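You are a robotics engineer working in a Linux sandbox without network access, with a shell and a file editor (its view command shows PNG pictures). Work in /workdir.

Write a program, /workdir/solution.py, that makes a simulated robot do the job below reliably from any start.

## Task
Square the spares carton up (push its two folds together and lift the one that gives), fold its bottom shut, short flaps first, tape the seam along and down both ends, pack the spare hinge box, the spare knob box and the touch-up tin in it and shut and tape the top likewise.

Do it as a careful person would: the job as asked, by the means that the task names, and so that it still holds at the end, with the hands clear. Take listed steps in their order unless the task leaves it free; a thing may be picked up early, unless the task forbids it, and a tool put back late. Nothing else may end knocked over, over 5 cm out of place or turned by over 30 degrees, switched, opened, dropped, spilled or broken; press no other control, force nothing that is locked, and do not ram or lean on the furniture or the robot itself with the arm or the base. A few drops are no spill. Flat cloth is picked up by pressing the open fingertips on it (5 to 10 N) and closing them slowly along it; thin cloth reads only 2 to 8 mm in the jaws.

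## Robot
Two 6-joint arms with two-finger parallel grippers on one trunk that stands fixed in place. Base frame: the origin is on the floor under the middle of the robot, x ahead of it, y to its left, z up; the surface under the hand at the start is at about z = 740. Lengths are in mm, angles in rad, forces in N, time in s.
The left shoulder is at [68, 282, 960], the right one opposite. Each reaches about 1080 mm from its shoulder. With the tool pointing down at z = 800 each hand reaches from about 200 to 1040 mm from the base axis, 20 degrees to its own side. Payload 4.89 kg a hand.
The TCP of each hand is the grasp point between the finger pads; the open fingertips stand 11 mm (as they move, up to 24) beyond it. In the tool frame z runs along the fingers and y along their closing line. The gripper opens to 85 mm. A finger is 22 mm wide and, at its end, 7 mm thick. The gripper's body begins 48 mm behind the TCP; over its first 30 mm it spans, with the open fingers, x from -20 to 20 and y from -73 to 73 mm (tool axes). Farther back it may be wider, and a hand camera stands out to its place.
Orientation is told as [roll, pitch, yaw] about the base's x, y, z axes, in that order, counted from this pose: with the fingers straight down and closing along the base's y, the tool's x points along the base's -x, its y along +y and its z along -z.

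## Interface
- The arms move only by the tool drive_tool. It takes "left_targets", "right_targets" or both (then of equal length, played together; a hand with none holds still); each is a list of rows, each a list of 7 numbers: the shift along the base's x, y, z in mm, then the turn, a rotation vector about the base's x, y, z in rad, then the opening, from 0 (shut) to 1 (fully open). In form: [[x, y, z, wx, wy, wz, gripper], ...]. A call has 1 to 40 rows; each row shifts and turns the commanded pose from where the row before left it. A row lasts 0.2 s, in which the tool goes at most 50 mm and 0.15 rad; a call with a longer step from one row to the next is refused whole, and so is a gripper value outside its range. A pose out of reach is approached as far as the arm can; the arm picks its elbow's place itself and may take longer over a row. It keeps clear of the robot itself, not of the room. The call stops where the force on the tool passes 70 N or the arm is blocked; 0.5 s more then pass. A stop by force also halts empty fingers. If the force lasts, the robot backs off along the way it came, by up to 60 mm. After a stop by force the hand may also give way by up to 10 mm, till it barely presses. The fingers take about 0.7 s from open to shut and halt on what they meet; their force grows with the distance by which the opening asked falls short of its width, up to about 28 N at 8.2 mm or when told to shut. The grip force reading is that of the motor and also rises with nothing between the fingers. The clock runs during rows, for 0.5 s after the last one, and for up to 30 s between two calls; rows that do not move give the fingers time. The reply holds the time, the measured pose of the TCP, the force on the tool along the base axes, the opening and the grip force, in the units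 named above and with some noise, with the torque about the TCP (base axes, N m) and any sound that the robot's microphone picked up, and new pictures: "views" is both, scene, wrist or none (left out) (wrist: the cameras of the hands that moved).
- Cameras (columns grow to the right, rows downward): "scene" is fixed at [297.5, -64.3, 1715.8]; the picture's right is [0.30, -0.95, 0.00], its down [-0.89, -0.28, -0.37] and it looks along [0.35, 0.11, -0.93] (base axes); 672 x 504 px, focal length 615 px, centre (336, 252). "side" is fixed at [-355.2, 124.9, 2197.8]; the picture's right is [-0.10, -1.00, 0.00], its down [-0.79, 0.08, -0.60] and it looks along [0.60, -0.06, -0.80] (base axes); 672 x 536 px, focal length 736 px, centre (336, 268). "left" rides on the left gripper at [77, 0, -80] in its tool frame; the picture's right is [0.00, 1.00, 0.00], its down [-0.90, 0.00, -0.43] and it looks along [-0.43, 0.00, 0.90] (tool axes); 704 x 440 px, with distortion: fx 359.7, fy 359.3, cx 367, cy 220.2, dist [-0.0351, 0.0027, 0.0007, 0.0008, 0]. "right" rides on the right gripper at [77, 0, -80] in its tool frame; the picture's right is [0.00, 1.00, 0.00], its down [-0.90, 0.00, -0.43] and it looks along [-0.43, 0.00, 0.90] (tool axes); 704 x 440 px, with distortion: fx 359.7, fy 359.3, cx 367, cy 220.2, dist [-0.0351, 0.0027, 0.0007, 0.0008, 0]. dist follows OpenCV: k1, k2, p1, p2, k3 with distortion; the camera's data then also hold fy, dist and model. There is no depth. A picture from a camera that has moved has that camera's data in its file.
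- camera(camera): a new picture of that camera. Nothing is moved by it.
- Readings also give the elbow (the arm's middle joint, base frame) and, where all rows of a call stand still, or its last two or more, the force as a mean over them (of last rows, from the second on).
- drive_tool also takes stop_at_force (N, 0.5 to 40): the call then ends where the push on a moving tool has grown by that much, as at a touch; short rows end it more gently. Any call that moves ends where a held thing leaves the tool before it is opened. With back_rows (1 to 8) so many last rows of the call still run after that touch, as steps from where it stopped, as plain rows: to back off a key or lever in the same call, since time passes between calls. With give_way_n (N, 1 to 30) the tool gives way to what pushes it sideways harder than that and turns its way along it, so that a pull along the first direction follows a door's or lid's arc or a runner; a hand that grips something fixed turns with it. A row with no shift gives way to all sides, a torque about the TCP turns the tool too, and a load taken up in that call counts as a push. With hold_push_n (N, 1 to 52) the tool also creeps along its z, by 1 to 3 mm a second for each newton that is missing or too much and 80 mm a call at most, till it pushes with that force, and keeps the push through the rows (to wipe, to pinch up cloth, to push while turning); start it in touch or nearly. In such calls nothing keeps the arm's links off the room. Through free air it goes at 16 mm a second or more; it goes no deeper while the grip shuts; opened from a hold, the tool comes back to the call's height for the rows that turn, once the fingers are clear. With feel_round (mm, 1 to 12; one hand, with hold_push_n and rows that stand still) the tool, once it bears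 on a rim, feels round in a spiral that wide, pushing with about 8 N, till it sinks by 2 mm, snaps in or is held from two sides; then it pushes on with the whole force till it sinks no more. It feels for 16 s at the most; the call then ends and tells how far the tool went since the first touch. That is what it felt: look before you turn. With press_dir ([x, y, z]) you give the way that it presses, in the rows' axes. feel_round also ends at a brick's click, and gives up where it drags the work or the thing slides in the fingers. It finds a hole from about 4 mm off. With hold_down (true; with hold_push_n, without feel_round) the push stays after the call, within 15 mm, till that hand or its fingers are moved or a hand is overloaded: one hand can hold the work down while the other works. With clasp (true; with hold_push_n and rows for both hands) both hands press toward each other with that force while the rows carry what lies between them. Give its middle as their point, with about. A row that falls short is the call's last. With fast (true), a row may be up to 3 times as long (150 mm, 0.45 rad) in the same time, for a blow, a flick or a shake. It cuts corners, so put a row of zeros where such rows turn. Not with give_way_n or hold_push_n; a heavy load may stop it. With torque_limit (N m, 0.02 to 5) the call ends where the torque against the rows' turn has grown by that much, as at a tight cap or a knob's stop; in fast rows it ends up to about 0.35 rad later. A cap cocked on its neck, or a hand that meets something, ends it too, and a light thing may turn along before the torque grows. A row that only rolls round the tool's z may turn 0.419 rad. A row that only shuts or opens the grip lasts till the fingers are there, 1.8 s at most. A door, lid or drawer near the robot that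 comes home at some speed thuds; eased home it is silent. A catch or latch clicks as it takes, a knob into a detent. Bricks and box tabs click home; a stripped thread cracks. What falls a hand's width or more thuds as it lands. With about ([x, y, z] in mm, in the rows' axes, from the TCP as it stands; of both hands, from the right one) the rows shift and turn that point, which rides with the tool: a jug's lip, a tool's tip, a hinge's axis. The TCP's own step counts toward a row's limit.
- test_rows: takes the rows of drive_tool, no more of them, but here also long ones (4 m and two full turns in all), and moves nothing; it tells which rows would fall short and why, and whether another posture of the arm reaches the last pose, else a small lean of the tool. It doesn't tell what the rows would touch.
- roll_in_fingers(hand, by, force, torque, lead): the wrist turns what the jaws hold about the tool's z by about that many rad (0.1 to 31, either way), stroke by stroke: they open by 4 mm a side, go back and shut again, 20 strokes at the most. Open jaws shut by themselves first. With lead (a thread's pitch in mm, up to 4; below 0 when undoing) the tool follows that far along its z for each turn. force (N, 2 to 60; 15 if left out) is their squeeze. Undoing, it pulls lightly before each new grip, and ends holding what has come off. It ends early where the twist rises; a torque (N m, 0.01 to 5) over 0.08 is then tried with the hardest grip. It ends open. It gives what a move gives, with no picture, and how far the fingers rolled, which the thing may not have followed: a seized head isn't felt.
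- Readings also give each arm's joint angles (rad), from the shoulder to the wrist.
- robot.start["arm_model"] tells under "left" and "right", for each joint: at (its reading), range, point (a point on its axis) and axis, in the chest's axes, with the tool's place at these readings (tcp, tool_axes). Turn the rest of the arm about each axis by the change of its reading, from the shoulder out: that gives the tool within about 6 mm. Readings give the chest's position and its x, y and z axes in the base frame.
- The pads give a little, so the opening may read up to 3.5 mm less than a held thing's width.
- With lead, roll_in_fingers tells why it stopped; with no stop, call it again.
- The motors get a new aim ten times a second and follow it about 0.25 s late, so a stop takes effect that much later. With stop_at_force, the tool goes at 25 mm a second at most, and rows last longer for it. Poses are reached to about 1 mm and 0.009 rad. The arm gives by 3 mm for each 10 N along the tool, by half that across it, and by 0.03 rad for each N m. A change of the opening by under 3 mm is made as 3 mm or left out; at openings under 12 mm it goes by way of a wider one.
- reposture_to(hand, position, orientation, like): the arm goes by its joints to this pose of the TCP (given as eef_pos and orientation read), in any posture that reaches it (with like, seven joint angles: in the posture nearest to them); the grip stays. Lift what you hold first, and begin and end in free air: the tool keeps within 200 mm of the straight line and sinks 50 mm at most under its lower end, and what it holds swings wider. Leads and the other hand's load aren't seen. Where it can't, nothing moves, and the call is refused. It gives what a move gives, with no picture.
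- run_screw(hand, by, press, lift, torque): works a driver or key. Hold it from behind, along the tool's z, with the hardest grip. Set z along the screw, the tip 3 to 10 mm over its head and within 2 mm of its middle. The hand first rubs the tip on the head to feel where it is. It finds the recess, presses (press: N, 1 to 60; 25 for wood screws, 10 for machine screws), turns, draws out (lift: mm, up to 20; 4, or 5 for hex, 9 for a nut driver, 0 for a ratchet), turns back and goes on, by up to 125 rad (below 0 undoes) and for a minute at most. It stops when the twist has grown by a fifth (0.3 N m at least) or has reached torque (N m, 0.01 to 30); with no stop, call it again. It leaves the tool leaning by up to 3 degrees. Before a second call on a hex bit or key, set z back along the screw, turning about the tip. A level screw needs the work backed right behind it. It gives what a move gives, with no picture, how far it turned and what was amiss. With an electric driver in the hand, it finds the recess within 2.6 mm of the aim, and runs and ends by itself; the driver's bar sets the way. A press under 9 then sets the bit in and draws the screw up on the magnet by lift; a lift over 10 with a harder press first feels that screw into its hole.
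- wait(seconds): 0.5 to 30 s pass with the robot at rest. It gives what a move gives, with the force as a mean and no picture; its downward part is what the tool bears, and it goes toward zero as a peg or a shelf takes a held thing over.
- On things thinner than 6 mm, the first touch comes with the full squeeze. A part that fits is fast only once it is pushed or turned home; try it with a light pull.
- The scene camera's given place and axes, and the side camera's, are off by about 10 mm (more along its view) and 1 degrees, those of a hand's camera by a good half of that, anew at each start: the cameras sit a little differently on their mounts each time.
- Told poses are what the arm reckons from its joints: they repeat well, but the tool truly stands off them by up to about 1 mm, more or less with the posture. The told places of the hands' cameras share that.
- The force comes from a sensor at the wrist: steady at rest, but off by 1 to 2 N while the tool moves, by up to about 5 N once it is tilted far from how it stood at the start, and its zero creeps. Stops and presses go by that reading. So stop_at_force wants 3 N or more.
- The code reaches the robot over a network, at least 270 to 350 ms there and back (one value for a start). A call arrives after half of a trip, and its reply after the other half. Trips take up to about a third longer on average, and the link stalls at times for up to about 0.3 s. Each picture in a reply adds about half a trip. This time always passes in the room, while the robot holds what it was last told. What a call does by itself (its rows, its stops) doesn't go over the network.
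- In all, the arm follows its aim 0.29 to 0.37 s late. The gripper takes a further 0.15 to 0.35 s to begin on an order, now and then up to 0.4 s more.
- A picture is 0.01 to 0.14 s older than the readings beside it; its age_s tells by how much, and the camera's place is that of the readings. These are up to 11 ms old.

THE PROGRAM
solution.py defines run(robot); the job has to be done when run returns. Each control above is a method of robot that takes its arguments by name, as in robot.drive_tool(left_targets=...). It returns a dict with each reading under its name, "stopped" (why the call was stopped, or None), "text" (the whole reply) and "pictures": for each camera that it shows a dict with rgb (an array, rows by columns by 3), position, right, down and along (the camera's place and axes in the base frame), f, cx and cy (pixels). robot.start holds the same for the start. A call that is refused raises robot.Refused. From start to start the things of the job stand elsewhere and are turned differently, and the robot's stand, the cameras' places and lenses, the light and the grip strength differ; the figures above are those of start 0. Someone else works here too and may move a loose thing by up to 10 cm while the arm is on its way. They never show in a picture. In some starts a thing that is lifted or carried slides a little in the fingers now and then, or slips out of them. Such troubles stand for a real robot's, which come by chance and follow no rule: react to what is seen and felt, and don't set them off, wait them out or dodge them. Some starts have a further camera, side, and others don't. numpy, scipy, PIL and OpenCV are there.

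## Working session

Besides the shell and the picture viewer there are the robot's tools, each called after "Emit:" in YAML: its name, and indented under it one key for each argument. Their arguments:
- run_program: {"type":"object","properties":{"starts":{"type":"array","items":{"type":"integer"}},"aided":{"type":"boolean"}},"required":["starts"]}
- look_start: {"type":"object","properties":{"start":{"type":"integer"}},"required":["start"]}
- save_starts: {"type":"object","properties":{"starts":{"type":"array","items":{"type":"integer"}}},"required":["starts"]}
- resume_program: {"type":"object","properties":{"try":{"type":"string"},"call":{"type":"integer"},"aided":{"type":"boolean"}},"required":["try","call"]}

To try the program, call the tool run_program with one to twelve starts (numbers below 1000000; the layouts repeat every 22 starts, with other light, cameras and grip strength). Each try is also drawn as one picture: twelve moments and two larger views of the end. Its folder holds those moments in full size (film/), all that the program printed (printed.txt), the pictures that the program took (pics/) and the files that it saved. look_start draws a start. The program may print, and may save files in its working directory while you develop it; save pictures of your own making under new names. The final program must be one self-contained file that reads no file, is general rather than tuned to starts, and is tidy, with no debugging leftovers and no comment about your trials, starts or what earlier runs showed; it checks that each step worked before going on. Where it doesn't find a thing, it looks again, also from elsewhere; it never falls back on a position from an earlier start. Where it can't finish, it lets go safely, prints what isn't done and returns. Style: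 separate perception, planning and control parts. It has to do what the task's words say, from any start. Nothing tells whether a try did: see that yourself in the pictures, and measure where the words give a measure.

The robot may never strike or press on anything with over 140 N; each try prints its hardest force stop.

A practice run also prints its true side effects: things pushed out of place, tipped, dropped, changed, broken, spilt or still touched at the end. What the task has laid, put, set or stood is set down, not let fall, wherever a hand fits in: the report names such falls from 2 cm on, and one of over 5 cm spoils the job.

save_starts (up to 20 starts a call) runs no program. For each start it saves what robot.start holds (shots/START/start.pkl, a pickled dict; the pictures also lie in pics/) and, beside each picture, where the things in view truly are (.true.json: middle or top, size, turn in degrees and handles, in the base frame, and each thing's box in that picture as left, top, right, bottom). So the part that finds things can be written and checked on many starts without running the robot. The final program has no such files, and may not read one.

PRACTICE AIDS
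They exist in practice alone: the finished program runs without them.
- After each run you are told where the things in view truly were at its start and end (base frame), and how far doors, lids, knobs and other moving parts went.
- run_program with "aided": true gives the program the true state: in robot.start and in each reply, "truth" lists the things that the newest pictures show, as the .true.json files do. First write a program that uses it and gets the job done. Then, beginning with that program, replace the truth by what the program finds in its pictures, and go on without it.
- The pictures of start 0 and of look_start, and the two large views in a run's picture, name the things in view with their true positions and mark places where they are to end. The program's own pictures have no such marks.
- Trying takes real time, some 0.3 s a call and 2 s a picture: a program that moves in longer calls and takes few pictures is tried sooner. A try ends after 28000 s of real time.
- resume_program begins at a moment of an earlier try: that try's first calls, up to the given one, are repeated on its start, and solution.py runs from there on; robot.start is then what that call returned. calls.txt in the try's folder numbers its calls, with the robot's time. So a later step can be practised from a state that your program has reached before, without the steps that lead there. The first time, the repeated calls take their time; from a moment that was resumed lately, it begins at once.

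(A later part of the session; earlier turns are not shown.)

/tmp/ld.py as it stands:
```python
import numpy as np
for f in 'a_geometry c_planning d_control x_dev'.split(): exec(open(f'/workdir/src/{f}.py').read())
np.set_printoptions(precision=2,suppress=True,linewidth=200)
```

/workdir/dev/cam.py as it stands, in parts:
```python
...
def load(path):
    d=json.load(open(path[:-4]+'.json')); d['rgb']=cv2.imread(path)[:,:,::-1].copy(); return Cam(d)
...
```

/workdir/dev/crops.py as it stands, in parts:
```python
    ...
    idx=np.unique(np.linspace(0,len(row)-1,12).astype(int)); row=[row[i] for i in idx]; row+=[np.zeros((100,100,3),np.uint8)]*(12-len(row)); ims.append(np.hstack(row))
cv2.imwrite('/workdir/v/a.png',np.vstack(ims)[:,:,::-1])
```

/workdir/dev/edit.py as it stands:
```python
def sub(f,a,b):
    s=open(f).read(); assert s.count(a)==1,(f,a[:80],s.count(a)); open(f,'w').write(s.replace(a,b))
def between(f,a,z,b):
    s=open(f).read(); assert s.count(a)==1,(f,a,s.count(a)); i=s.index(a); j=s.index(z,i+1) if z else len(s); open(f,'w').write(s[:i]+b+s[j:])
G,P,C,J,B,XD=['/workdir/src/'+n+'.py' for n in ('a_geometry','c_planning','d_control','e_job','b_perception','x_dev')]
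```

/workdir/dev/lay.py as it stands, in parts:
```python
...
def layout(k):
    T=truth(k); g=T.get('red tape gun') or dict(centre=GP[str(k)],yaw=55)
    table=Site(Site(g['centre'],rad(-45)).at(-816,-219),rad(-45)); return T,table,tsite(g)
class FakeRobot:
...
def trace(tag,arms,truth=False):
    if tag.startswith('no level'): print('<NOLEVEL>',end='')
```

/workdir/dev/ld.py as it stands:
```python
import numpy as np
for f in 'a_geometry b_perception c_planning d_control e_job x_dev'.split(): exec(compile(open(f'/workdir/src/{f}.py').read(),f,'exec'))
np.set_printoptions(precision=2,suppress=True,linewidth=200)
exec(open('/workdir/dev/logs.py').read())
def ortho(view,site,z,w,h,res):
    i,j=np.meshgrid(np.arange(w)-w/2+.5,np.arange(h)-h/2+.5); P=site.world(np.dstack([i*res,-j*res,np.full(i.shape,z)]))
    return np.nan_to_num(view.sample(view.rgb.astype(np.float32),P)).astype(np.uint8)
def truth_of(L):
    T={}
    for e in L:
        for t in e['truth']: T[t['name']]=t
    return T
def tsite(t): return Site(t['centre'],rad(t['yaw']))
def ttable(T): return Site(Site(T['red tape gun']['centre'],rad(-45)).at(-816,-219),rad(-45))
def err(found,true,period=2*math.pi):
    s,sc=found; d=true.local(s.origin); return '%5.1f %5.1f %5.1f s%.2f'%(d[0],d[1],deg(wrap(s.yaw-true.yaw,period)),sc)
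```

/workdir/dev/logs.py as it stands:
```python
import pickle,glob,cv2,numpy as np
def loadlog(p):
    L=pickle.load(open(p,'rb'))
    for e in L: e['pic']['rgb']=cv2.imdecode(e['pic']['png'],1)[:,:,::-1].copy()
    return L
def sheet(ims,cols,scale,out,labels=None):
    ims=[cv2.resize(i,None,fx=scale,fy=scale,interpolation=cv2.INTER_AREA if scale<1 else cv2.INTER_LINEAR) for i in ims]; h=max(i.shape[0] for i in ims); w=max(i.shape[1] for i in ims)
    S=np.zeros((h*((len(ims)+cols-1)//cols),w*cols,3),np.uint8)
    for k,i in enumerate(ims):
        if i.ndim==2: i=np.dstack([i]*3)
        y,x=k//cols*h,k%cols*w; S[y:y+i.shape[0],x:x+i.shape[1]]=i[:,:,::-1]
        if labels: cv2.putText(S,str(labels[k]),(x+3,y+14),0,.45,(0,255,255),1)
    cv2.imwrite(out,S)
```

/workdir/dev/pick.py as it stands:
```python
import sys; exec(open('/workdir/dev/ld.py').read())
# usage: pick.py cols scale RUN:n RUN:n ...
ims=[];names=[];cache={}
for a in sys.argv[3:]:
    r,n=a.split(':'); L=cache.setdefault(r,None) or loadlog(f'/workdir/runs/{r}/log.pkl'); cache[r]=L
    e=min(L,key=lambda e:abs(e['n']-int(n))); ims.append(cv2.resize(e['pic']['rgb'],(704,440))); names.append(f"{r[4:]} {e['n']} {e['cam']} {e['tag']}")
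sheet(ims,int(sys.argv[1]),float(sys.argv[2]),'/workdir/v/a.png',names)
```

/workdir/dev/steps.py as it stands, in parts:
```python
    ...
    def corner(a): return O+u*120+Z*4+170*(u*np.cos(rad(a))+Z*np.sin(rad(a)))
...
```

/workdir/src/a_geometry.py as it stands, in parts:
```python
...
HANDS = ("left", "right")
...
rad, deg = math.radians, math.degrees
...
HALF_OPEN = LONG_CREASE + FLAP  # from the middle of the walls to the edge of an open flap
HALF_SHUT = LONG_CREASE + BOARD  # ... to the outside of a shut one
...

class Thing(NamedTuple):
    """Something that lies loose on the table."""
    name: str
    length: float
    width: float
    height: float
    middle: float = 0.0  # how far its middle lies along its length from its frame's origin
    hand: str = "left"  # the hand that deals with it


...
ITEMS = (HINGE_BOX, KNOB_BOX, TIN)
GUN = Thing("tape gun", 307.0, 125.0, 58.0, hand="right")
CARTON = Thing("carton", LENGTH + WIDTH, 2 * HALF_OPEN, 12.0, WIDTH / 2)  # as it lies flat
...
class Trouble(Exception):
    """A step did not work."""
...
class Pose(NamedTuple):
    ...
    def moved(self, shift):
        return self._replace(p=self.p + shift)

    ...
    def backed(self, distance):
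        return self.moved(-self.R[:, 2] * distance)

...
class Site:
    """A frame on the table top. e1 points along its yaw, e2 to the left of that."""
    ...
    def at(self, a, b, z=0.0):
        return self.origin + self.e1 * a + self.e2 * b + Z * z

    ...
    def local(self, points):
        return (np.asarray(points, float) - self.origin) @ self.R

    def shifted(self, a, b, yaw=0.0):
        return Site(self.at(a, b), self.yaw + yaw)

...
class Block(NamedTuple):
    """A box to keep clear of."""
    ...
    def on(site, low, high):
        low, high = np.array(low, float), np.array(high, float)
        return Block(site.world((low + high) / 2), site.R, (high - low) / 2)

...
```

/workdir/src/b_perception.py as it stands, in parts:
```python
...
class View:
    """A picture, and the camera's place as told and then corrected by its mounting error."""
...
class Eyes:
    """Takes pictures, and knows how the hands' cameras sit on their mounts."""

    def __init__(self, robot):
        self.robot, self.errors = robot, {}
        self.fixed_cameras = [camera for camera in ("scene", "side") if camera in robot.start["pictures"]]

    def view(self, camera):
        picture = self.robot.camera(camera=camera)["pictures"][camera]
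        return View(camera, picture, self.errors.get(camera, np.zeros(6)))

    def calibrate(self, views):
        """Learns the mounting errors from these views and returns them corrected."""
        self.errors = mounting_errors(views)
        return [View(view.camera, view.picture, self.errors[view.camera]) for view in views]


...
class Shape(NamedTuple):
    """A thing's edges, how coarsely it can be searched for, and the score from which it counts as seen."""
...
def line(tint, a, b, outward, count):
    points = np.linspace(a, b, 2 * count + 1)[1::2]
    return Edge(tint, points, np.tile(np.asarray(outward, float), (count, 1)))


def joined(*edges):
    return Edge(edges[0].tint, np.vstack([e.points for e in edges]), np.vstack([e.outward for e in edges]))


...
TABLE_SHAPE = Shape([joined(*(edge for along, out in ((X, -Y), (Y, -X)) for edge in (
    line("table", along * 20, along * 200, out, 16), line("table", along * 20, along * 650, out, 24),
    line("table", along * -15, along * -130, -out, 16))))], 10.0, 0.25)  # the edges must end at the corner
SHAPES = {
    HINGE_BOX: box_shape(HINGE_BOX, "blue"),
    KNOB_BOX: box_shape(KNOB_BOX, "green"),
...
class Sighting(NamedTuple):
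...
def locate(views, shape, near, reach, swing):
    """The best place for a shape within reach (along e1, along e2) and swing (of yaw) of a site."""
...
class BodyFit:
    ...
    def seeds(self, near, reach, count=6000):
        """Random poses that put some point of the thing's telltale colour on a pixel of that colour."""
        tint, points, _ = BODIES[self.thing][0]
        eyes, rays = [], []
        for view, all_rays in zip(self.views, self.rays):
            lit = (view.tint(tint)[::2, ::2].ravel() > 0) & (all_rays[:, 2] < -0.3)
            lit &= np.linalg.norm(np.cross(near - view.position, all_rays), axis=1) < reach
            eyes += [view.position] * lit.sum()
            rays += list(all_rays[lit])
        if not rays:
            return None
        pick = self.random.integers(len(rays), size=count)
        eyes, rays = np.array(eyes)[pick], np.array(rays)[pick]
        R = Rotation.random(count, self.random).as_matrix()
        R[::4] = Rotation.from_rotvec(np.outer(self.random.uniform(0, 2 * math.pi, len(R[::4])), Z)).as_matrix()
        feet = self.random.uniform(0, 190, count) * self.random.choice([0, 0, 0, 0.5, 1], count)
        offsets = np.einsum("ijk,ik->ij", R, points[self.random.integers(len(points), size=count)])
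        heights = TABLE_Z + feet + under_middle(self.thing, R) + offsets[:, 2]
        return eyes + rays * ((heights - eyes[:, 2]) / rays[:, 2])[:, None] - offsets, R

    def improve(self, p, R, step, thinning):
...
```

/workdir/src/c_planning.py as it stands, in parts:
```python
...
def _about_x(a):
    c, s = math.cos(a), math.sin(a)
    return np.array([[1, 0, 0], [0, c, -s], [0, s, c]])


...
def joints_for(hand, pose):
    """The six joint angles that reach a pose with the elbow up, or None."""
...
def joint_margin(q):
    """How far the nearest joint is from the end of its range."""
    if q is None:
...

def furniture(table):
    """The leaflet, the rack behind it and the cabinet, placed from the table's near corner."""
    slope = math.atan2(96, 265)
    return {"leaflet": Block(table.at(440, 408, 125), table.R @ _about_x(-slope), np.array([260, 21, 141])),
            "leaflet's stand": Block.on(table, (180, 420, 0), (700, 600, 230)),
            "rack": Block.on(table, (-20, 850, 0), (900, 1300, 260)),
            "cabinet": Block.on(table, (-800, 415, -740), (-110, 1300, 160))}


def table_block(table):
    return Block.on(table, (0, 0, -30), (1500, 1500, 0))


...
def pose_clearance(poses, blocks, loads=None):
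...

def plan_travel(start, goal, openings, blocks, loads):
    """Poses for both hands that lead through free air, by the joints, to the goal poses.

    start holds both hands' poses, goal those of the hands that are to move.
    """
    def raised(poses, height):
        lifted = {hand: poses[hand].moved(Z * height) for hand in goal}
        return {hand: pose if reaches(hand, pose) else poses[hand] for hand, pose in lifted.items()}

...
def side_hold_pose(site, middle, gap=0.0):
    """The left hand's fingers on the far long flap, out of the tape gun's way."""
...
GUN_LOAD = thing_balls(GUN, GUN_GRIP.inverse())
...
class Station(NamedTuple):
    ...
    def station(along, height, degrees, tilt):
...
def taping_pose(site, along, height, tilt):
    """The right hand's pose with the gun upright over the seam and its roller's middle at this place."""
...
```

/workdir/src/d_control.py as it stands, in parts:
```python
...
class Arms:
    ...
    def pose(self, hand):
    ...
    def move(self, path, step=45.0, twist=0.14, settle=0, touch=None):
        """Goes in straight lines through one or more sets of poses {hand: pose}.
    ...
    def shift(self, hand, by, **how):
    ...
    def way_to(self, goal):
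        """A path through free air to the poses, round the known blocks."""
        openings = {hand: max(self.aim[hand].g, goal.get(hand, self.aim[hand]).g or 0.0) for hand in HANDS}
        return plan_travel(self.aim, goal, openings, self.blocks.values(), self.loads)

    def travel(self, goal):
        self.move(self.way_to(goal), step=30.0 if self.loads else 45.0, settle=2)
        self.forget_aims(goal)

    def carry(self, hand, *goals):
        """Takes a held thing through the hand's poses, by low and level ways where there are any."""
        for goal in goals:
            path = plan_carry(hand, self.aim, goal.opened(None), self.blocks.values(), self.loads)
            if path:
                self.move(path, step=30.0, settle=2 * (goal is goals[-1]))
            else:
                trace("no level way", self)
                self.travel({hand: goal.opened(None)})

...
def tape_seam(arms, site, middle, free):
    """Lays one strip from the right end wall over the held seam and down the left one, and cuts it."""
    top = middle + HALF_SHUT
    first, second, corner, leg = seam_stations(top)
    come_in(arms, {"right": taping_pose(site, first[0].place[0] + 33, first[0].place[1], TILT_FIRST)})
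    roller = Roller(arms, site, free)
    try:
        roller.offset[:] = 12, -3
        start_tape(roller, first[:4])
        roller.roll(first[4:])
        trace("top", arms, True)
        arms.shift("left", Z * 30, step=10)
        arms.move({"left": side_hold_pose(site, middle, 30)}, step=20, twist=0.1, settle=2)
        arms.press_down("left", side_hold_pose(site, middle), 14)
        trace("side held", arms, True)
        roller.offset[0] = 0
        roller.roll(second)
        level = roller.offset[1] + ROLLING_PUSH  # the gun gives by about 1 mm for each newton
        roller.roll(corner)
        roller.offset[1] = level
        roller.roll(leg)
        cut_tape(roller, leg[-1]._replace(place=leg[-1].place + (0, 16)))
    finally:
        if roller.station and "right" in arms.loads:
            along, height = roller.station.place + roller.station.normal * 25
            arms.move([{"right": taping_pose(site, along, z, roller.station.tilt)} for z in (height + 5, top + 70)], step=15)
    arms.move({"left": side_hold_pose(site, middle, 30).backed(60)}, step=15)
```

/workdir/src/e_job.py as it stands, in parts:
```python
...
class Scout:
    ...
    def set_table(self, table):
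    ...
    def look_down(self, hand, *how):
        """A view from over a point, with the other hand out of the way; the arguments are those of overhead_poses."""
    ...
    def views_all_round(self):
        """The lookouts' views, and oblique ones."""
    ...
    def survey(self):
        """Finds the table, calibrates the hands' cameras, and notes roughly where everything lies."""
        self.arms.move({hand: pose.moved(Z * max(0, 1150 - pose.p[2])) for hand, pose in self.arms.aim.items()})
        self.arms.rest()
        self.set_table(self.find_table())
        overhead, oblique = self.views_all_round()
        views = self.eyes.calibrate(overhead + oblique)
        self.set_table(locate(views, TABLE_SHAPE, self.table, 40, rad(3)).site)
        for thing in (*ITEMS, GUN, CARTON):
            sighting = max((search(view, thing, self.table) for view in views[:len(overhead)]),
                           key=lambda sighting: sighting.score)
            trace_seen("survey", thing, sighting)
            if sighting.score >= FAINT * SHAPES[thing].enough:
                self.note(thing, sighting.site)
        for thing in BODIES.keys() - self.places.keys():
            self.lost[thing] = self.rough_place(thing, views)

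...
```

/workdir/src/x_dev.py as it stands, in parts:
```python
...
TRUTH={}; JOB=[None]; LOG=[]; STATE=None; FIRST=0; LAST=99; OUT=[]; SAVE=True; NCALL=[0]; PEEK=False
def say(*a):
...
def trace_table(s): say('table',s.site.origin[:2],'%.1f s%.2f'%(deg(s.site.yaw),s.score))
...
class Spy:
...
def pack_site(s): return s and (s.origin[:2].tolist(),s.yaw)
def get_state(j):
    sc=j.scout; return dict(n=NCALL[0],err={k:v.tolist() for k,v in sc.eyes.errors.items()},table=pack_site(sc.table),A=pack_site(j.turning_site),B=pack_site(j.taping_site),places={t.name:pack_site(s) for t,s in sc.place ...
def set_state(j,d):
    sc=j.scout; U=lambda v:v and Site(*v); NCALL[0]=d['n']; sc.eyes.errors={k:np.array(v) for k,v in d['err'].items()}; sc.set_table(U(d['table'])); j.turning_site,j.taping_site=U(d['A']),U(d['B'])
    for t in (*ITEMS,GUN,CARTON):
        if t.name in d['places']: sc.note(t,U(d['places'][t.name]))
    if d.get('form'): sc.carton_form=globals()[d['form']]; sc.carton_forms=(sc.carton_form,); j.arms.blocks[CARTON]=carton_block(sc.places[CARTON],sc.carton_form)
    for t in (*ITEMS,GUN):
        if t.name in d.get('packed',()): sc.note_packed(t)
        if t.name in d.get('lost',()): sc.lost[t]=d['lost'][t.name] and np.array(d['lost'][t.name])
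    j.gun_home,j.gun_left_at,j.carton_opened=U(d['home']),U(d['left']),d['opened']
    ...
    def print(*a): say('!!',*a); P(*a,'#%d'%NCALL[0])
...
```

```bash
cd /workdir; cat > /tmp/e3.py <<'E'
exec(open('/workdir/dev/edit.py').read())
sub(G,'''

class Thing(NamedTuple):''','''
LEAFLET = np.array([210.0, 96.0, 265.0])  # it stands like a tent: half its width, half its spread, its height


class Thing(NamedTuple):''')
sub(B,'''SHAPES = {
''','''LEAFLET_SHAPE = Shape([joined(line("white", LEAFLET * (-1, -1, 0), LEAFLET * (1, -1, 0), -Y, 24),
                              *(line("white", LEAFLET * (side, -1, 0), LEAFLET * (side, 0, 1), X * side, 16)
                                for side in (-1, 1)))], 8.0, 0.25)
SHAPES = {
''')
between(P,'def furniture(table):','def table_block','''def leaflet_blocks(site, spare):
    """The leaflet's two leaves, with so many mm to spare along the table and across it."""
    _, spread, height = LEAFLET
    half = np.array([LEAFLET[0] + spare[0], spare[1], math.hypot(spread, height) / 2])
    return {name: Block(site.at(0, side * spread / 2, height / 2), site.R @ _about_x(side * math.atan2(spread, height)), half)
            for name, side in (("leaflet's front", -1), ("leaflet's back", 1))}


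def furniture(table):
    """The room that the leaflet may take up, the rack behind it and the cabinet, placed from the table's near corner."""
    return leaflet_blocks(table.shifted(440, 456), (50, 21)) | {
        "rack": Block.on(table, (-20, 850, 0), (900, 1300, 260)),
        "bin": Block.on(table, (300, 600, 0), (900, 850, 200)),
        "cabinet": Block.on(table, (-800, 415, -740), (-105, 1300, 160))}


''')
sub(J,'''        overhead, oblique = self.views_all_round()
        views = self.eyes.calibrate(overhead + oblique)
        self.set_table(locate(views, TABLE_SHAPE, self.table, 40, rad(3)).site)
''','''        corner = self.look_down("left", self.table.at(60, 60), 500, -X)
        overhead, oblique = self.views_all_round()
        corner, *views = self.eyes.calibrate([corner] + overhead + oblique)
        table, score = locate([corner], TABLE_SHAPE, self.table, 40, rad(3))
        trace_table(Sighting(table, score))
        if score < TABLE_SHAPE.enough:
            raise Trouble("the table's corner is not where it seemed to be")
        self.set_table(table)
        leaflet, score = locate(views, LEAFLET_SHAPE, table.shifted(450, 480), (80, 60), rad(10))
        trace_leaflet(leaflet, score)
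        if score >= LEAFLET_SHAPE.enough:
            self.arms.blocks.update(leaflet_blocks(leaflet, (6, 8)))
''')
open(XD,'a').write('''def trace_leaflet(site,score):
    t=TRUTH.get('carton leaflet'); LEAF[:]=[pack_site(site)]; say('leaflet',JOB[0].scout.table.local(site.origin)[:2],'s%.2f'%score,t and site.local(t['centre'])[:2],t and '%.1f'%(t['yaw']-deg(site.yaw)))
LEAF=[None]
''')
sub(XD,"return dict(n=NCALL[0],","return dict(n=NCALL[0],leaf=LEAF[0],")
sub(XD,"    for t in (*ITEMS,GUN,CARTON):\n","    if d.get('leaf'): LEAF[0]=d['leaf']; j.arms.blocks.update(leaflet_blocks(U(d['leaf']),(6,8)))\n    for t in (*ITEMS,GUN,CARTON):\n")
E
python3 /tmp/e3.py; cat > /tmp/t31.py <<'E'
exec(open('/workdir/dev/ld.py').read())
import glob,sys
for d in sys.argv[1:]:
    try: L=loadlog(f'{d}/log.pkl'); st=pickle.load(open(f'{d}/states.pkl','rb'))[1]; table=Site(*st['table'])
    except Exception as x: continue
    T={}
    for e in L[:30]:
        for t in e['truth']: T.setdefault(t['name'],t)
    V=[View(e['cam'],e['pic'],np.array(st['err'][e['cam']])) for e in L if e['n']<=st['n'] and e['cam'] in HANDS]
    t0=time.time(); tb,s=locate(V[:1],TABLE_SHAPE,table,80,rad(3)); lf,s2=locate(V[-14:],LEAFLET_SHAPE,tb.shifted(450,480),(80,60),rad(10)); t=T['carton leaflet']
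    print(d[5:],'table',(tb.origin@Site((0,0),rad(-45)).R)[:2].round(),'%.1f s%.2f'%(deg(tb.yaw),s),'leaf',lf.local(t['centre'])[:2].round(),'%.1f s%.2f'%(t['yaw']-deg(lf.yaw),s2),'%.0fs'%(time.time()-t0))
E
nproc; ls -d runs/04[1247]_start* | xargs -n 4 -P 6 python3 /tmp/t31.py
```

```text
2
042_start65 table [201. 251.] -45.1 s0.46 leaf [-0. -4.] -0.3 s0.45 5s
044_start100 table [253. 299.] -44.7 s0.46 leaf [-3. -1.] -0.1 s0.40 5s
044_start101 table [202. 252.] -44.8 s0.48 leaf [-1. -3.] -0.2 s0.40 5s
044_start3 table [250. 150.] -45.2 s0.41 leaf [-0. -2.] 0.1 s0.39 3s
041_start12 table [252. 300.] -44.5 s0.46 leaf [-1. -3.] -0.1 s0.45 6s
041_start3 table [250. 151.] -45.4 s0.41 leaf [-0. -2.] 0.1 s0.41 5s
041_start9 table [250. 201.] -45.2 s0.55 leaf [ 0. -3.] 0.4 s0.43 6s
042_start12 table [251. 300.] -44.7 s0.46 leaf [-1. -3.] -0.2 s0.40 6s
042_start3 table [249. 150.] -45.4 s0.41 leaf [ 0. -2.] 0.1 s0.39 7s
042_start44 table [102. 250.] -45.0 s0.52 leaf [-1. -3.] 0.0 s0.43 6s
042_start61 table [250. 250.] -44.8 s0.48 leaf [-1. -4.] 0.4 s0.41 6s
042_start63 table [251. 249.] -44.9 s0.46 leaf [-1. -2.] -0.2 s0.41 4s
044_start44 table [103. 250.] -44.8 s0.53 leaf [-1. -3.] -0.1 s0.42 7s
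044_start63 table [251. 249.] -44.9 s0.47 leaf [-1. -2.] -0.2 s0.41 7s
044_start65 table [201. 251.] -45.0 s0.46 leaf [-0. -4.] -0.4 s0.45 6s
047_start102 table [201. 249.] -44.8 s0.46 leaf [ 1. -1.] -0.3 s0.42 3s
047_start103 table [252. 250.] -44.6 s0.51 leaf [-1. -2.] 0.5 s0.43 6s
047_start104 table [301. 200.] -45.5 s0.39 leaf [ 0. -2.] 0.2 s0.40 6s
047_start106 table [250. 251.] -45.1 s0.44 leaf [ 0. -3.] 0.0 s0.43 6s
047_start108 table [204. 199.] -44.3 s0.46 leaf [-1. -2.] 0.1 s0.42 1s
047_start110 table [ 99. 252.] -45.3 s0.52 leaf [ 2. -3.] 0.0 s0.43 6s
047_start111 table [151. 152.] -45.1 s0.50 leaf [-0. -3.] 0.1 s0.43 4s
047_start112 table [203. 198.] -44.4 s0.51 leaf [ 1. -1.] -0.4 s0.41 2s
```

```bash
cd /workdir && cat > /tmp/t32.py <<'E'
exec(open('/workdir/dev/ld.py').read())
S=pickle.load(open('/workdir/shots/0/start.pkl','rb')); table=Site(Site((0,0),rad(-45)).at(100,250),rad(-45))
v=View('side',S['pictures']['side']); im=ortho(v,table.shifted(650,550),0,750,650,2.0).copy()
for s in range(0,1400,200): x=int(375+(s-650)/2); cv2.line(im,(x,0),(x,649),(255,0,0),1); cv2.putText(im,str(s),(x+2,645),0,.4,(255,255,0),1)
for t in range(0,1200,200): y=int(325-(t-550)/2); cv2.line(im,(0,y),(749,y),(255,0,0),1); cv2.putText(im,str(t),(2,y-2),0,.4,(255,255,0),1)
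L=loadlog('runs/047_start104/log.pkl'); table=Site(Site((0,0),rad(-45)).at(300,200),rad(-45)); e=L[0]
im2=ortho(View('scene',e['pic']),table.shifted(650,550),0,750,650,2.0).copy()
for s in range(0,1400,200): x=int(375+(s-650)/2); cv2.line(im2,(x,0),(x,649),(255,0,0),1)
for t in range(0,1200,200): y=int(325-(t-550)/2); cv2.line(im2,(0,y),(749,y),(255,0,0),1)
cv2.imwrite('/workdir/v/a.png',np.hstack([im,im2])[:,:,::-1])
E
python3 /tmp/t32.py; grep -n -B12 -A6 -m1 "fell short" runs/047_start108/out.txt | cut -c1-200; grep -n -B10 -A2 -m1 "was not found" runs/047_start108/out.txt | cut -c1-220; grep -n -B3 -A3 -m1 "hinge box is not between" runs/047_start108/out.txt | cut -c1-220
```

```text
110-    roll [-126.6  200.8] -10 [ 0.  -6.8] [-2.3  6.9] #262 
111-    roll [-131.  198.] -10 [ 0.  -6.8] [-1.2  1.4] #263 
112-    roll [-133.8  193.6] -10 [ 0.  -6.8] [-2.2  0.6] #264 
113-    roll [-135.5  184.5] -10 [ 0.  -1.9] [-0.5 -0.1] #265 
114-    roll [-135.5  172.5] -10 [ 6.  -1.9] [-5.   0.8] #268 rip rip 
115-    roll [-135.5  160.5] -10 [ 6.7 -1.9] [-5.1  0.9] #269 
116-    roll [-135.5  148.5] -10 [ 7.2 -1.9] [-4.4  0.8] #270 rip 
117-    roll [-135.5  136.5] -10 [ 8.4 -1.9] [-4.2 -0.1] #271 
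118-    roll [-135.5  124.5] -10 [10.2 -1.9] [-6.4  0.8] #273 
119-    roll [-135.5  140.5] -7 [ 9.8 -1.9] [-5.2 -0.3] #275 
120-    roll [-135.5  140.5] -4 [ 9.8 -1.9] [-6.8  0.7] #276 snap 
121-  cut -4 snap #276 |l F[ 1.2 -1.6 13.3] w12.5 |r F[-4.6 -0.6 -3.3] w22.4 
122:!! Trouble in the step 'tape its bottom': the right hand fell short.
123-    in hand #280 [ 8. -4. -7.] [-0.8 -0.8  1.6] 0 [0.37, 0.36, 0.22] 22.4
124-  put True 0.4 #285 |l F[ 0.1 -1.6 -1.3] w12.5 |r F[ 0.3  1.7 -1.6] w22.4 
125-  close tape gun [1010.6 -435.1] 55 s0.90 err [-0.6 -1.2] 0.1 z29 t0
126-  carton UPTURNED_SHUT #291 [-5.   4.3] 1.1 s0.75 true [ -3.8 -86.  136. ] y-0.6 t90 bbf=90 btf=2 fbf=90 lbf=90 lw=88 rbf=90
127-    tape the right end [66 64 62 64 65 63 63 62]
128-    tape the top [80 62 60 58 62 62 65 63 56 43 35 27 21 20 27 33 35 47 67 71 71 71 72 61]
199-  inspect spare knob box #554 table [300.5 123.6  61.7] up [0.0, -0.0, 1.0] yaw-143 foot42 s0.35 err [ 0.6 -0.3 -1.3] truetilt 0 yaw -142.0
200-  rescue spare knob box grip [0. 0. 8.] z [0.0, 0.0, -1.0] lean0 w52 to [ 90. 130.  20.] up [0.0, -0.0, 1.0] lean0
201-  rescue grip False 52.0 #557 |l F[0.1 0.1 0.6] w51.5 |r F[1.  0.7 0.6] w85.3 
202-  put True 40.0 #561 |l F[ 1.7 -0.4 -1.4] w54.1 |r F[1.2 0.2 0.5] w85.3 
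203-  inspect spare knob box #572 table [104.5 318.1 259.2] up [0.96, 0.29, -0.04] yaw-40 foot211 s-0.16 err [143.1 121.8 232.2] truetilt 0 yaw -147.0
204-  inspect spare knob box #580 table [105.4 316.9 259.6] up [0.96, 0.28, -0.02] yaw-44 foot212 s-0.16 err [142.8 120.3 232.6] truetilt 0 yaw -147.0
205-  rough spare knob box #609 table [ 95.4 130.8  95.6] up [0.29, -0.14, 0.95] yaw-146 foot62 s0.21 err [ 4.8 -5.  68.6] truetilt 0 yaw -147.0
206-  inspect spare knob box #618 table [-872.7  277.1   61.9] up [-1.0, -0.0, 0.0] yaw-92 foot19 s0.63 err [-580.6  779.8   34.9] truetilt 0 yaw -147.0
207-  inspect spare knob box #629 table [-1727.8   399.1    30.9] up [0.02, 0.94, 0.33] yaw-123 foot0 s0.82 err [-1103.   1467.7     3.9] truetilt 0 yaw -147.0
208-  inspect spare knob box #633 table [-2117.8   536.6    26. ] up [0.0, 1.0, 0.0] yaw-131 foot0 s0.84 err [-1283.6  1839.7    -1. ] truetilt 0 yaw -147.0
209:!! Trouble in the step 'pack the spare knob box': the spare knob box was not found.
210-  carton UPRIGHT_OPEN #637 [101.   -3.8] 5.6 s0.32 true [-245.3  108.    53. ] y-7.8 t90 bbf=90 fbf=90 lbf=90 ltf=-10 lw=88 rbf=90
211-  carton UPRIGHT_OPEN #639 [99.6  0.5] 8.2 s0.27 true [-239.4  114.4   53. ] y-10.4 t90 bbf=90 fbf=90 lbf=90 ltf=-10 lw=88 rbf=90
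175-  carton UPRIGHT_OPEN #465 [ 1.5 -1. ] -0.3 s0.70 true [-4.  86.9 52. ] y1.0 t90 bbf=90 fbf=90 lbf=90 lw=88 rbf=90
176-  close spare hinge box [558.8 146. ] -140 s0.94 err [1.5 0. ] -0.4 z20 t0
177-  grip #471 |l F[-0.1 -0.2  0.3] w48.9 |r F[0.4 0.3 0.3] w85.3 
178:!! Trouble in the step 'pack the spare hinge box': the spare hinge box is not between the fingers.
179-  carton UPRIGHT_OPEN #475 [0.6 1.3] 0.9 s0.70 true [-3.2 85.6 52. ] y0.0 t90 bbf=90 fbf=90 lbf=90 lw=88 rbf=90
180-  inspect spare hinge box #483 table [147.3 354.6  20. ] up [0.0, 0.0, 1.0] yaw-138 foot0 s0.49 err [-0.9  0.7  0. ] truetilt 0 yaw -138.0
181-  inspect spare hinge box #492 table [147.8 355.3  20. ] up [0.0, 0.0, 1.0] yaw-138 foot0 s0.55 err [0.  0.8 0. ] truetilt 0 yaw -138.0
```

View /workdir/v/a.png

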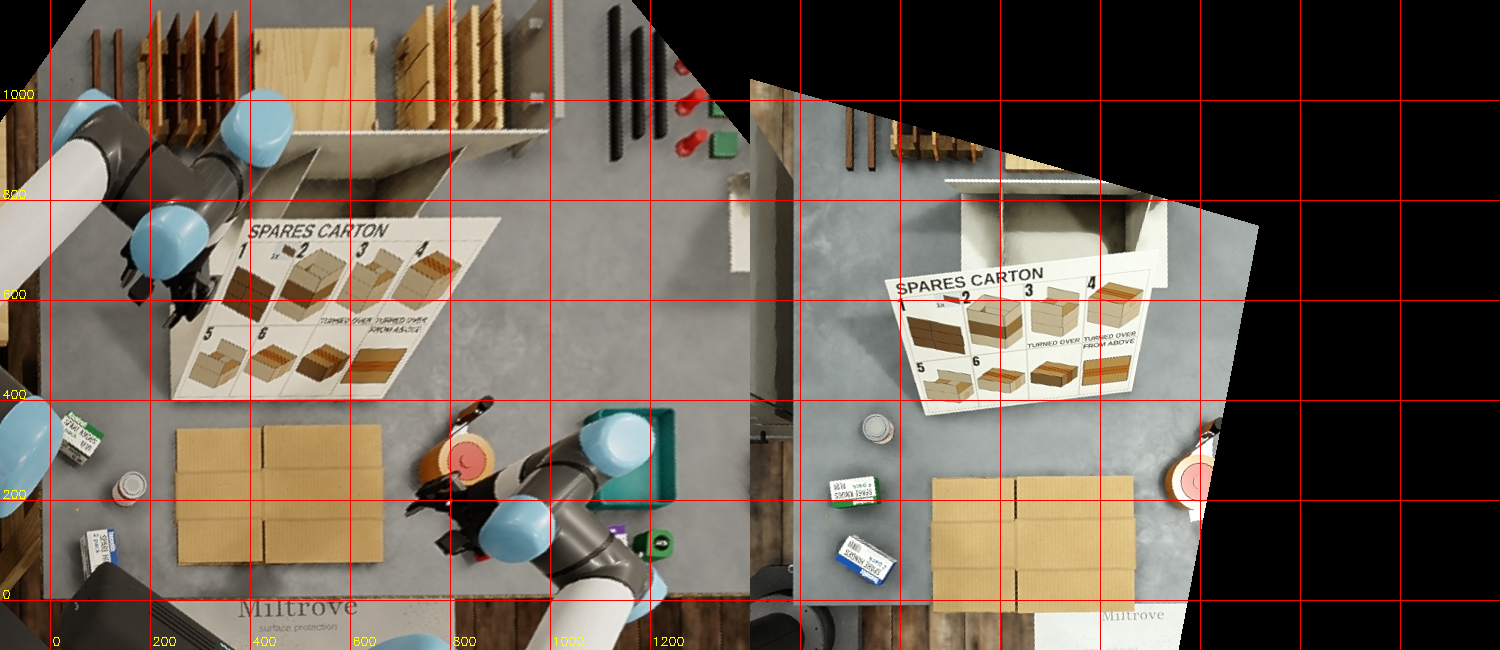

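```bash
cd /workdir && sed -n 186,198p runs/047_start108/out.txt | cut -c1-200; python3 dev/pick.py 4 0.55 047_start108:{468,470,548,554,566,570,572,609}
```

```text
  carton UPRIGHT_OPEN #513 [-0.6 -1.6] -0.9 s0.70 true [-3.9 87.1 52. ] y0.9 t90 bbf=90 fbf=90 lbf=90 lw=88 rbf=90
  close spare hinge box [609.6 195.2] -139 s0.94 err [ 1.6 -0.3] 0.3 z20 t0
  grip #519 |l F[-0.  -0.8  0.4] w53.3 |r F[1.  0.5 0.5] w85.3 
  put True 0.7 #526 |l F[ 0.1 -0.1  0.9] w53.3 |r F[0.7 0.2 0.1] w85.3 
  packed spare hinge box [ 574.2 -139.9] 41 s0.95 err [1.6 0.1] 0.4 z24 t0
STEP 11 pack the spare knob box #529 t1592 real1759
  carton UPRIGHT_OPEN #532 [ 0.  -0.2] -0.1 s0.72 true [-3.4 86.7 53. ] y1.0 t90 bbf=90 fbf=90 lbf=90 lw=88 rbf=90
  close spare knob box [763.9 353.4] -45 s0.95 err [-1.7  0.2] 0.2 z20 t0
  grip #538 |l F[-0.5  0.2  1. ] w51.2 |r F[0.8 0.6 0.7] w85.3 
    HEARD #543 thud
    INJECT spare knob box #543 table [301.  132.7 247. ] carton [  0.   -5.7 247. ]
!! Trouble in the step 'pack the spare knob box': a held thing left the fingers.
  carton UPRIGHT_OPEN #546 [0.7 1.3] 0.2 s0.69 true [-4.5 86.  53. ] y0.8 t90 bbf=90 fbf=90 lbf=90 lw=88 rbf=90
```

View /workdir/v/a.png

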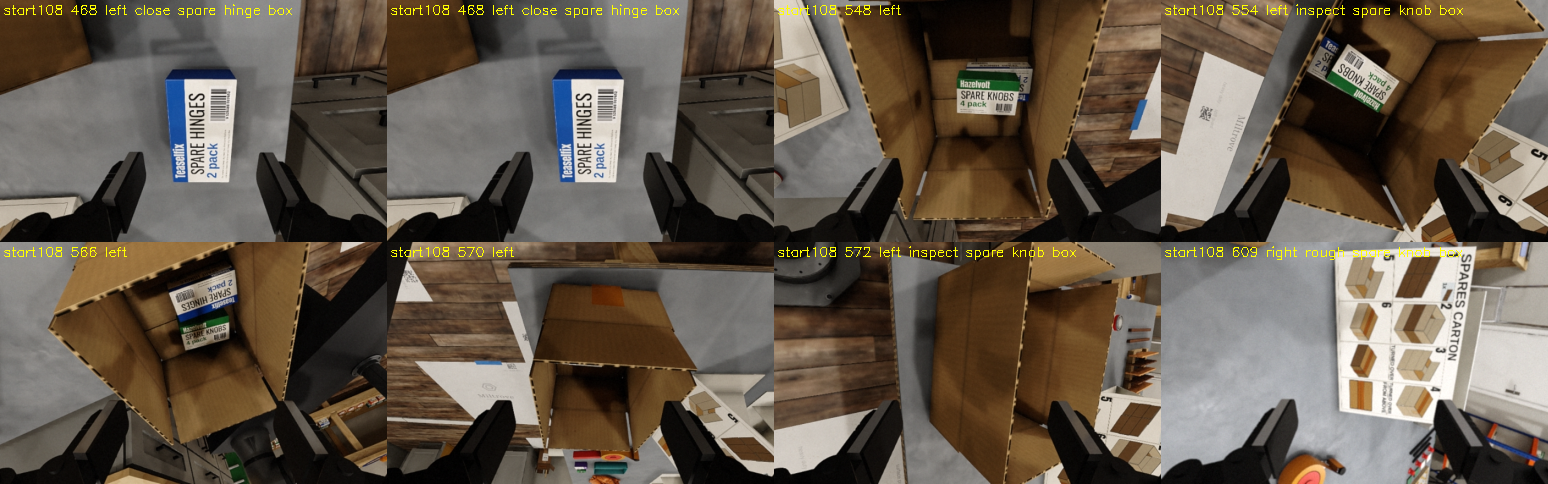

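```bash
cd /workdir && cat > /tmp/e4.py <<'E'
exec(open('/workdir/dev/edit.py').read())
sub(P,'''def plan_travel(start''','''def way_out(hand, pose, blocks, loads):
    """A hand's pose, raised as far as is needed for the hand and its load to be out of the blocks."""
    if pose_clearance({hand: pose}, blocks, loads) > -10:
        return pose
    higher = (pose.moved(Z * height) for height in range(20, 240, 20))
    return next((free for free in higher if pose_clearance({hand: free}, blocks, loads) >= 5), pose)


def plan_travel(start''')
sub(C,'''        return plan_travel(self.aim, goal, openings, self.blocks.values(), self.loads)
''','''        return plan_travel(self.aim, goal, openings, self.blocks.values(), self.loads)

    def get_clear(self, *hands):
        """Lifts hands that are down in something straight out of it."""
        free = {hand: way_out(hand, self.aim[hand], self.blocks.values(), self.loads) for hand in hands}
        if any(pose is not self.aim[hand] for hand, pose in free.items()):
            trace("clear %s" % [round(pose.p[2] - self.aim[hand].p[2]) for hand, pose in free.items()], self)
            self.move(free, step=20)
''')
sub(C,'''    def travel(self, goal):
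''','''    def travel(self, goal):
        self.get_clear(*goal)
''')
sub(C,'''        for goal in goals:
            path = plan_carry''','''        self.get_clear(hand)
        for goal in goals:
            path = plan_carry''')
sub(B,'''        return eyes + rays * ((heights - eyes[:, 2]) / rays[:, 2])[:, None] - offsets, R
''','''        p = eyes + rays * ((heights - eyes[:, 2]) / rays[:, 2])[:, None] - offsets
        within = np.linalg.norm(p - near, axis=1) < reach
        return (p[within], R[within]) if within.any() else None
''')
E
python3 /tmp/e4.py; cat > /tmp/t33.py <<'E'
exec(open('/workdir/dev/lay.py').read())
st=pickle.load(open('runs/047_start108/states.pkl','rb'))[7]; table=Site(*st['table']); Bs=Site(*st['B']); top=HALF_OPEN+HALF_SHUT
for z in (145,180,220,260):
  for tilt in (-10,-4,5):
    p=taping_pose(Bs,-160,z,tilt); l=side_hold_pose(Bs,HALF_OPEN)
    print(z,tilt,'margin %.2f'%joint_margin(joints_for('right',p)),np.round(joints_for('right',p),2),'gap %.0f'%pose_clearance({'left':l,'right':p},[],{'right':GUN_LOAD}),'%.0f'%pose_clearance({'left':l.moved(Z*30).backed(60),'right':p},[],{'right':GUN_LOAD}),'%.0f'%pose_clearance({'right':p},[],{'right':GUN_LOAD}))
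E
python3 /tmp/t33.py; grep -c "fell short" runs/04[2347]*/out.txt | grep -v ":0"; cat /tmp/t6.py
```

```text
145 -10 margin 0.53 [ 1.07  0.39  1.94  3.06  2.44 -0.37] gap 42 54 54
145 -4 margin 0.64 [ 1.01  0.31  1.96  3.02  2.33 -0.33] gap 56 65 65
145 5 margin 0.82 [ 0.91  0.21  1.99  2.96  2.15 -0.28] gap 57 80 85
180 -10 margin 0.53 [ 1.07  0.33  1.91  2.98  2.44 -0.37] gap 31 49 56
180 -4 margin 0.64 [ 1.01  0.26  1.92  2.92  2.33 -0.33] gap 49 67 67
180 5 margin 0.82 [ 0.91  0.16  1.94  2.86  2.15 -0.28] gap 62 67 94
220 -10 margin 0.53 [ 1.07  0.27  1.86  2.87  2.44 -0.37] gap 26 42 56
220 -4 margin 0.64 [ 1.01  0.2   1.87  2.82  2.33 -0.33] gap 41 59 66
220 5 margin 0.82 [ 0.91  0.12  1.88  2.75  2.15 -0.28] gap 49 62 93
260 -10 margin 0.53 [ 1.07  0.22  1.81  2.77  2.44 -0.37] gap 21 35 53
260 -4 margin 0.64 [ 1.01  0.16  1.81  2.72  2.33 -0.33] gap 35 52 67
260 5 margin 0.82 [ 0.91  0.08  1.81  2.65  2.15 -0.28] gap 38 68 90
runs/047_start108/out.txt:1
exec(open('/workdir/dev/lay.py').read())
for k in range(22):
    T,table,gun=layout(k); r=FakeRobot(); arms=Arms(r); sc=Scout(arms,None); sc.set_table(table); A,Bs=choose_sites(table)
    print(k,'s_c%.0f'%table.local(Bs.origin)[0],end=' ')
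    its=[i for i in ITEMS if i.name in T]
    for i in its: sc.note(i,tsite(T[i.name]))
    sc.note(GUN,gun); t0=time.time()
    try:
        for i in sorted(its,key=lambda i:-table.local(sc.places[i].origin)[1]):
            place,room=choose_grasp(i,sc.places[i],sc.blocks_but(i),arms.aim['left']); g=item_grasp_pose(place,i).opened(.55)
            r.put(arms,left=g.moved(Z*CARRY_HEIGHT)); arms.loads['left']=thing_balls(i,g.inverse().then(flat_pose(i,place))); sc.forget(i)
            pl=parking_place(table,i,sc.blocks_but(i))
            arms.carry('left',item_grasp_pose(table.shifted(PARKING_LANE,LANE_END,math.pi),i,CARRY_HEIGHT),item_grasp_pose(pl,i,CARRY_HEIGHT)); sc.note(i,pl); print(r.stat(),end=' ')
        print('| pack',end=' '); sc.places[CARTON]=Bs; arms.blocks[CARTON]=carton_block(Bs,UPRIGHT_OPEN)
        for i in its:
            place,room=choose_grasp(i,sc.places[i],sc.blocks_but(i),end_view_poses('left',Bs,UPRIGHT_OPEN).__next__()); g=item_grasp_pose(place,i).opened(.55)
            r.put(arms,left=g.moved(Z*CARRY_HEIGHT)); arms.loads['left']=thing_balls(i,g.inverse().then(flat_pose(i,place))); sc.forget(i)
            arms.carry('left',*packing_way(table,Bs,i,arms.aim['left'])[0]); print(r.stat(),end=' ')
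        del arms.loads['left']; print('| gun %.0f'%pose_clearance({'right':staging_poses(table,Bs,190,gun_rest(gun))[0].opened(0)},list(furniture(table).values()),{'right':GUN_LOAD}),end=' '); sc.forget(GUN)
        for form,after in ((UPTURNED_FOLDED,UPTURNED_SHUT),(UPRIGHT_FOLDED,UPRIGHT_SHUT)):
            arms.blocks[CARTON]=carton_block(Bs,form); rest=gun_rest(gun,0 if can_grasp(gun_grasp_pose(gun)) else 20)
            r.put(arms,right=gun_grasp_pose(rest).moved(Z*GUN_CARRY).opened(0),left=seam_hold_pose(Bs,form.middle)); arms.loads['right']=GUN_LOAD
            st=staging_poses(table,Bs,after.top,rest)
            for j,p in enumerate(st): (arms.travel({"right":p}) if j else arms.carry("right",p)); print(r.stat(),end=' ')
            arms.blocks[CARTON]=carton_block(Bs,after)
            r.put(arms,right=taping_pose(Bs,-160,after.top+70,5),left=side_hold_pose(Bs,form.middle,30).backed(60))
            for j,p in enumerate((*st[1::-1],gun_grasp_pose(gun_rest(gun)).moved(Z*GUN_CARRY))): (arms.travel({"right":p}) if j==1 else arms.carry("right",p)); print(r.stat(),end=' ')
            print(';',end=' ')
    except Trouble as e: print('TROUBLE',e,end='')
    print('%.0fs'%(time.time()-t0))
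```

```bash
cd /workdir && cat > /tmp/e5.py <<'E'
exec(open('/workdir/dev/edit.py').read())
between(C,'''    finally:
        if roller.station''','''    arms.move({"left": side_hold_pose(site, middle, 30).backed(60)}, step=15)''','''    finally:
        if roller.station and "right" in arms.loads:
            along, height = roller.station.place + roller.station.normal * 25
            arms.move({"right": taping_pose(site, along, height + 5, roller.station.tilt)}, step=15)
            arms.move({"left": arms.aim["left"].moved(Z * 30).backed(60)}, step=15)
            arms.shift("right", Z * (top + 65 - height), step=15)
''')
sub(C,'''    arms.move({"left": side_hold_pose(site, middle, 30).backed(60)}, step=15)
''','')
E
python3 /tmp/e5.py; tail -22 src/d_control.py; sed -i 's/at(-816,-219)/at(-820,-207)/' dev/lay.py dev/ld.py; sed -i 's/^    print(k,.s_c/    if "carton leaflet" in T: arms.blocks.update(leaflet_blocks(tsite(T["carton leaflet"]),(6,8)))\n&/' /tmp/t6.py; sed -i 's/^    if tag.startswith(.no level.).*/&\n    if tag.startswith("clear"): print("<"+tag+">",end="")/' dev/lay.py; sed -i 's/^for k in range(22):/import sys\nfor k in map(int,sys.argv[1:]):/' /tmp/t6.py; (python3 /tmp/t6.py 0 1 2 3 4 5 6 7 8 9 10 > /tmp/o1 &  python3 /tmp/t6.py 11 12 13 14 15 16 17 18 19 20 21 > /tmp/o2; wait); cat /tmp/o1 /tmp/o2 | cut -c1-220
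```

```text
        roller.offset[:] = 12, -3
        start_tape(roller, first[:4])
        roller.roll(first[4:])
        trace("top", arms, True)
        arms.shift("left", Z * 30, step=10)
        arms.move({"left": side_hold_pose(site, middle, 30)}, step=20, twist=0.1, settle=2)
        arms.press_down("left", side_hold_pose(site, middle), 14)
        trace("side held", arms, True)
        roller.offset[0] = 0
        roller.roll(second)
        level = roller.offset[1] + ROLLING_PUSH  # the gun gives by about 1 mm for each newton
        roller.roll(corner)
        roller.offset[1] = level
        roller.roll(leg)
        cut_tape(roller, leg[-1]._replace(place=leg[-1].place + (0, 16)))
    finally:
        if roller.station and "right" in arms.loads:
            along, height = roller.station.place + roller.station.normal * 25
            arms.move({"right": taping_pose(site, along, height + 5, roller.station.tilt)}, step=15)
            arms.move({"left": arms.aim["left"].moved(Z * 30).backed(60)}, step=15)
            arms.shift("right", Z * (top + 65 - height), step=15)

0 s_c360 26/82 22/95 27/82 | pack 39/247 42/247 36/260 | gun 45 12/74 37/279 15/279 29/442 37/272 12/74 ; 12/74 37/324 21/324 24/360 37/324 12/74 ; 1s
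1 s_c360 27/95 25/82 22/82 | pack 40/247 43/247 38/260 | gun 45 12/74 52/279 17/279 29/442 52/271 12/74 ; 12/74 52/324 19/324 24/360 52/324 12/74 ; 1s
2 s_c300 38/82 20/95 21/82 | pack 39/247 42/247 36/260 | gun 45 14/74 47/279 16/279 29/442 47/271 14/74 ; 14/74 47/324 22/324 24/360 47/324 14/74 ; 1s
3 s_c260 27/95 22/82 27/82 | pack 46/247 41/247 46/260 | gun 45 15/74 47/279 16/279 29/442 47/270 15/74 ; 15/74 47/324 18/324 24/360 47/324 15/74 ; 1s
4 s_c260 27/95 22/82 23/82 | pack 41/247 44/247 46/260 | gun 45 15/74 47/279 16/279 29/442 47/270 15/74 ; 15/74 47/324 18/324 24/360 47/324 15/74 ; 1s
5 s_c260 27/95 22/82 28/82 | pack 39/247 37/247 39/260 | gun 45 15/74 47/279 17/279 29/442 47/271 15/74 ; 15/74 47/324 19/324 24/360 47/324 15/74 ; 1s
6 s_c180 22/82 28/95 22/82 | pack 39/247 47/247 36/260 | gun 45 18/74 38/279 14/279 29/442 38/272 18/74 ; 18/74 38/324 17/324 24/360 38/324 18/74 ; 1s
7 s_c320 27/95 43/82 25/82 | pack 39/247 37/247 39/260 | gun 45 13/74 37/279 15/279 29/442 37/272 13/74 ; 13/74 37/324 18/324 24/360 37/324 13/74 ; 1s
8 s_c260 32/82 23/82 24/95 | pack 44/247 42/247 33/260 | gun 45 15/74 37/279 15/279 29/442 37/272 15/74 ; 15/74 37/324 18/324 24/360 37/324 15/74 ; 1s
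9 s_c240 33/82 23/95 23/82 | pack 39/247 42/247 36/260 | gun 45 16/74 47/279 16/279 29/442 47/271 16/74 ; 16/74 47/324 22/324 24/360 47/324 16/74 ; 1s
10 s_c300 27/95 36/82 24/82 | pack 39/247 37/247 39/260 | gun 45 14/74 47/279 16/279 29/442 47/271 14/74 ; 14/74 47/324 19/324 24/360 47/324 14/74 ; 1s
11 s_c340 27/95 28/82 24/82 | pack 39/247 37/247 39/260 | gun 45 12/74 47/279 16/279 29/442 47/271 12/74 ; 12/74 47/324 19/324 24/360 47/324 12/74 ; 1s
12 s_c180 31/95 20/82 25/82 | pack 44/247 39/247 39/260 | gun 46 17/74 36/279 14/279 29/442 36/273 17/74 ; 17/74 36/244 20/324 24/360 36/240 17/74 ; 1s
13 s_c280 34/82 23/95 24/82 | pack 39/247 42/247 36/260 | gun 45 14/74 37/279 16/279 29/442 37/272 14/74 ; 14/74 37/324 21/324 24/360 37/324 14/74 ; 1s
14 s_c260 23/82 22/95 22/82 | pack 39/247 42/247 36/260 | gun 45 15/74 37/279 15/279 29/442 37/272 15/74 ; 15/74 37/324 21/324 24/360 37/324 15/74 ; 1s
15 s_c180 <clear [200]>53/282 22/82 21/95 | pack 47/247 44/247 33/260 | gun 45 17/74 39/279 15/279 29/442 39/272 18/74 ; 17/74 39/324 18/324 24/360 39/324 18/74 ; 1s
16 s_c180 <clear [100]>32/195 21/82 22/82 | pack 39/247 42/247 39/260 | gun 45 17/74 40/279 16/279 29/442 40/272 17/74 ; 17/74 40/324 22/324 24/360 40/324 17/74 ; 1s
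17 s_c180 27/95 45/82 25/82 | pack 39/247 42/247 39/260 | gun 45 17/74 38/279 15/279 29/442 38/272 18/74 ; 17/74 38/324 20/324 24/360 38/324 18/74 ; 1s
18 s_c180 23/82 25/82 25/95 | pack 47/247 44/247 33/260 | gun 45 17/74 35/279 15/279 29/442 35/273 17/74 ; 17/74 35/324 20/324 24/360 35/324 17/74 ; 1s
19 s_c180 31/95 22/82 23/82 | pack 39/247 42/247 39/260 | gun 45 17/74 35/279 15/279 29/442 35/273 17/74 ; 17/74 35/244 17/324 24/360 35/239 17/74 ; 1s
20 s_c300 23/95 31/82 24/82 | pack 39/247 37/247 39/260 | gun 45 14/74 47/279 17/279 29/442 47/271 14/74 ; 14/74 47/324 19/324 24/360 47/324 14/74 ; 1s
21 s_c260 27/95 20/82 26/82 | pack 39/247 37/247 39/260 | gun 45 15/74 37/279 15/279 29/442 37/272 15/74 ; 15/74 37/324 18/324 24/360 37/324 15/74 ; 1s
```

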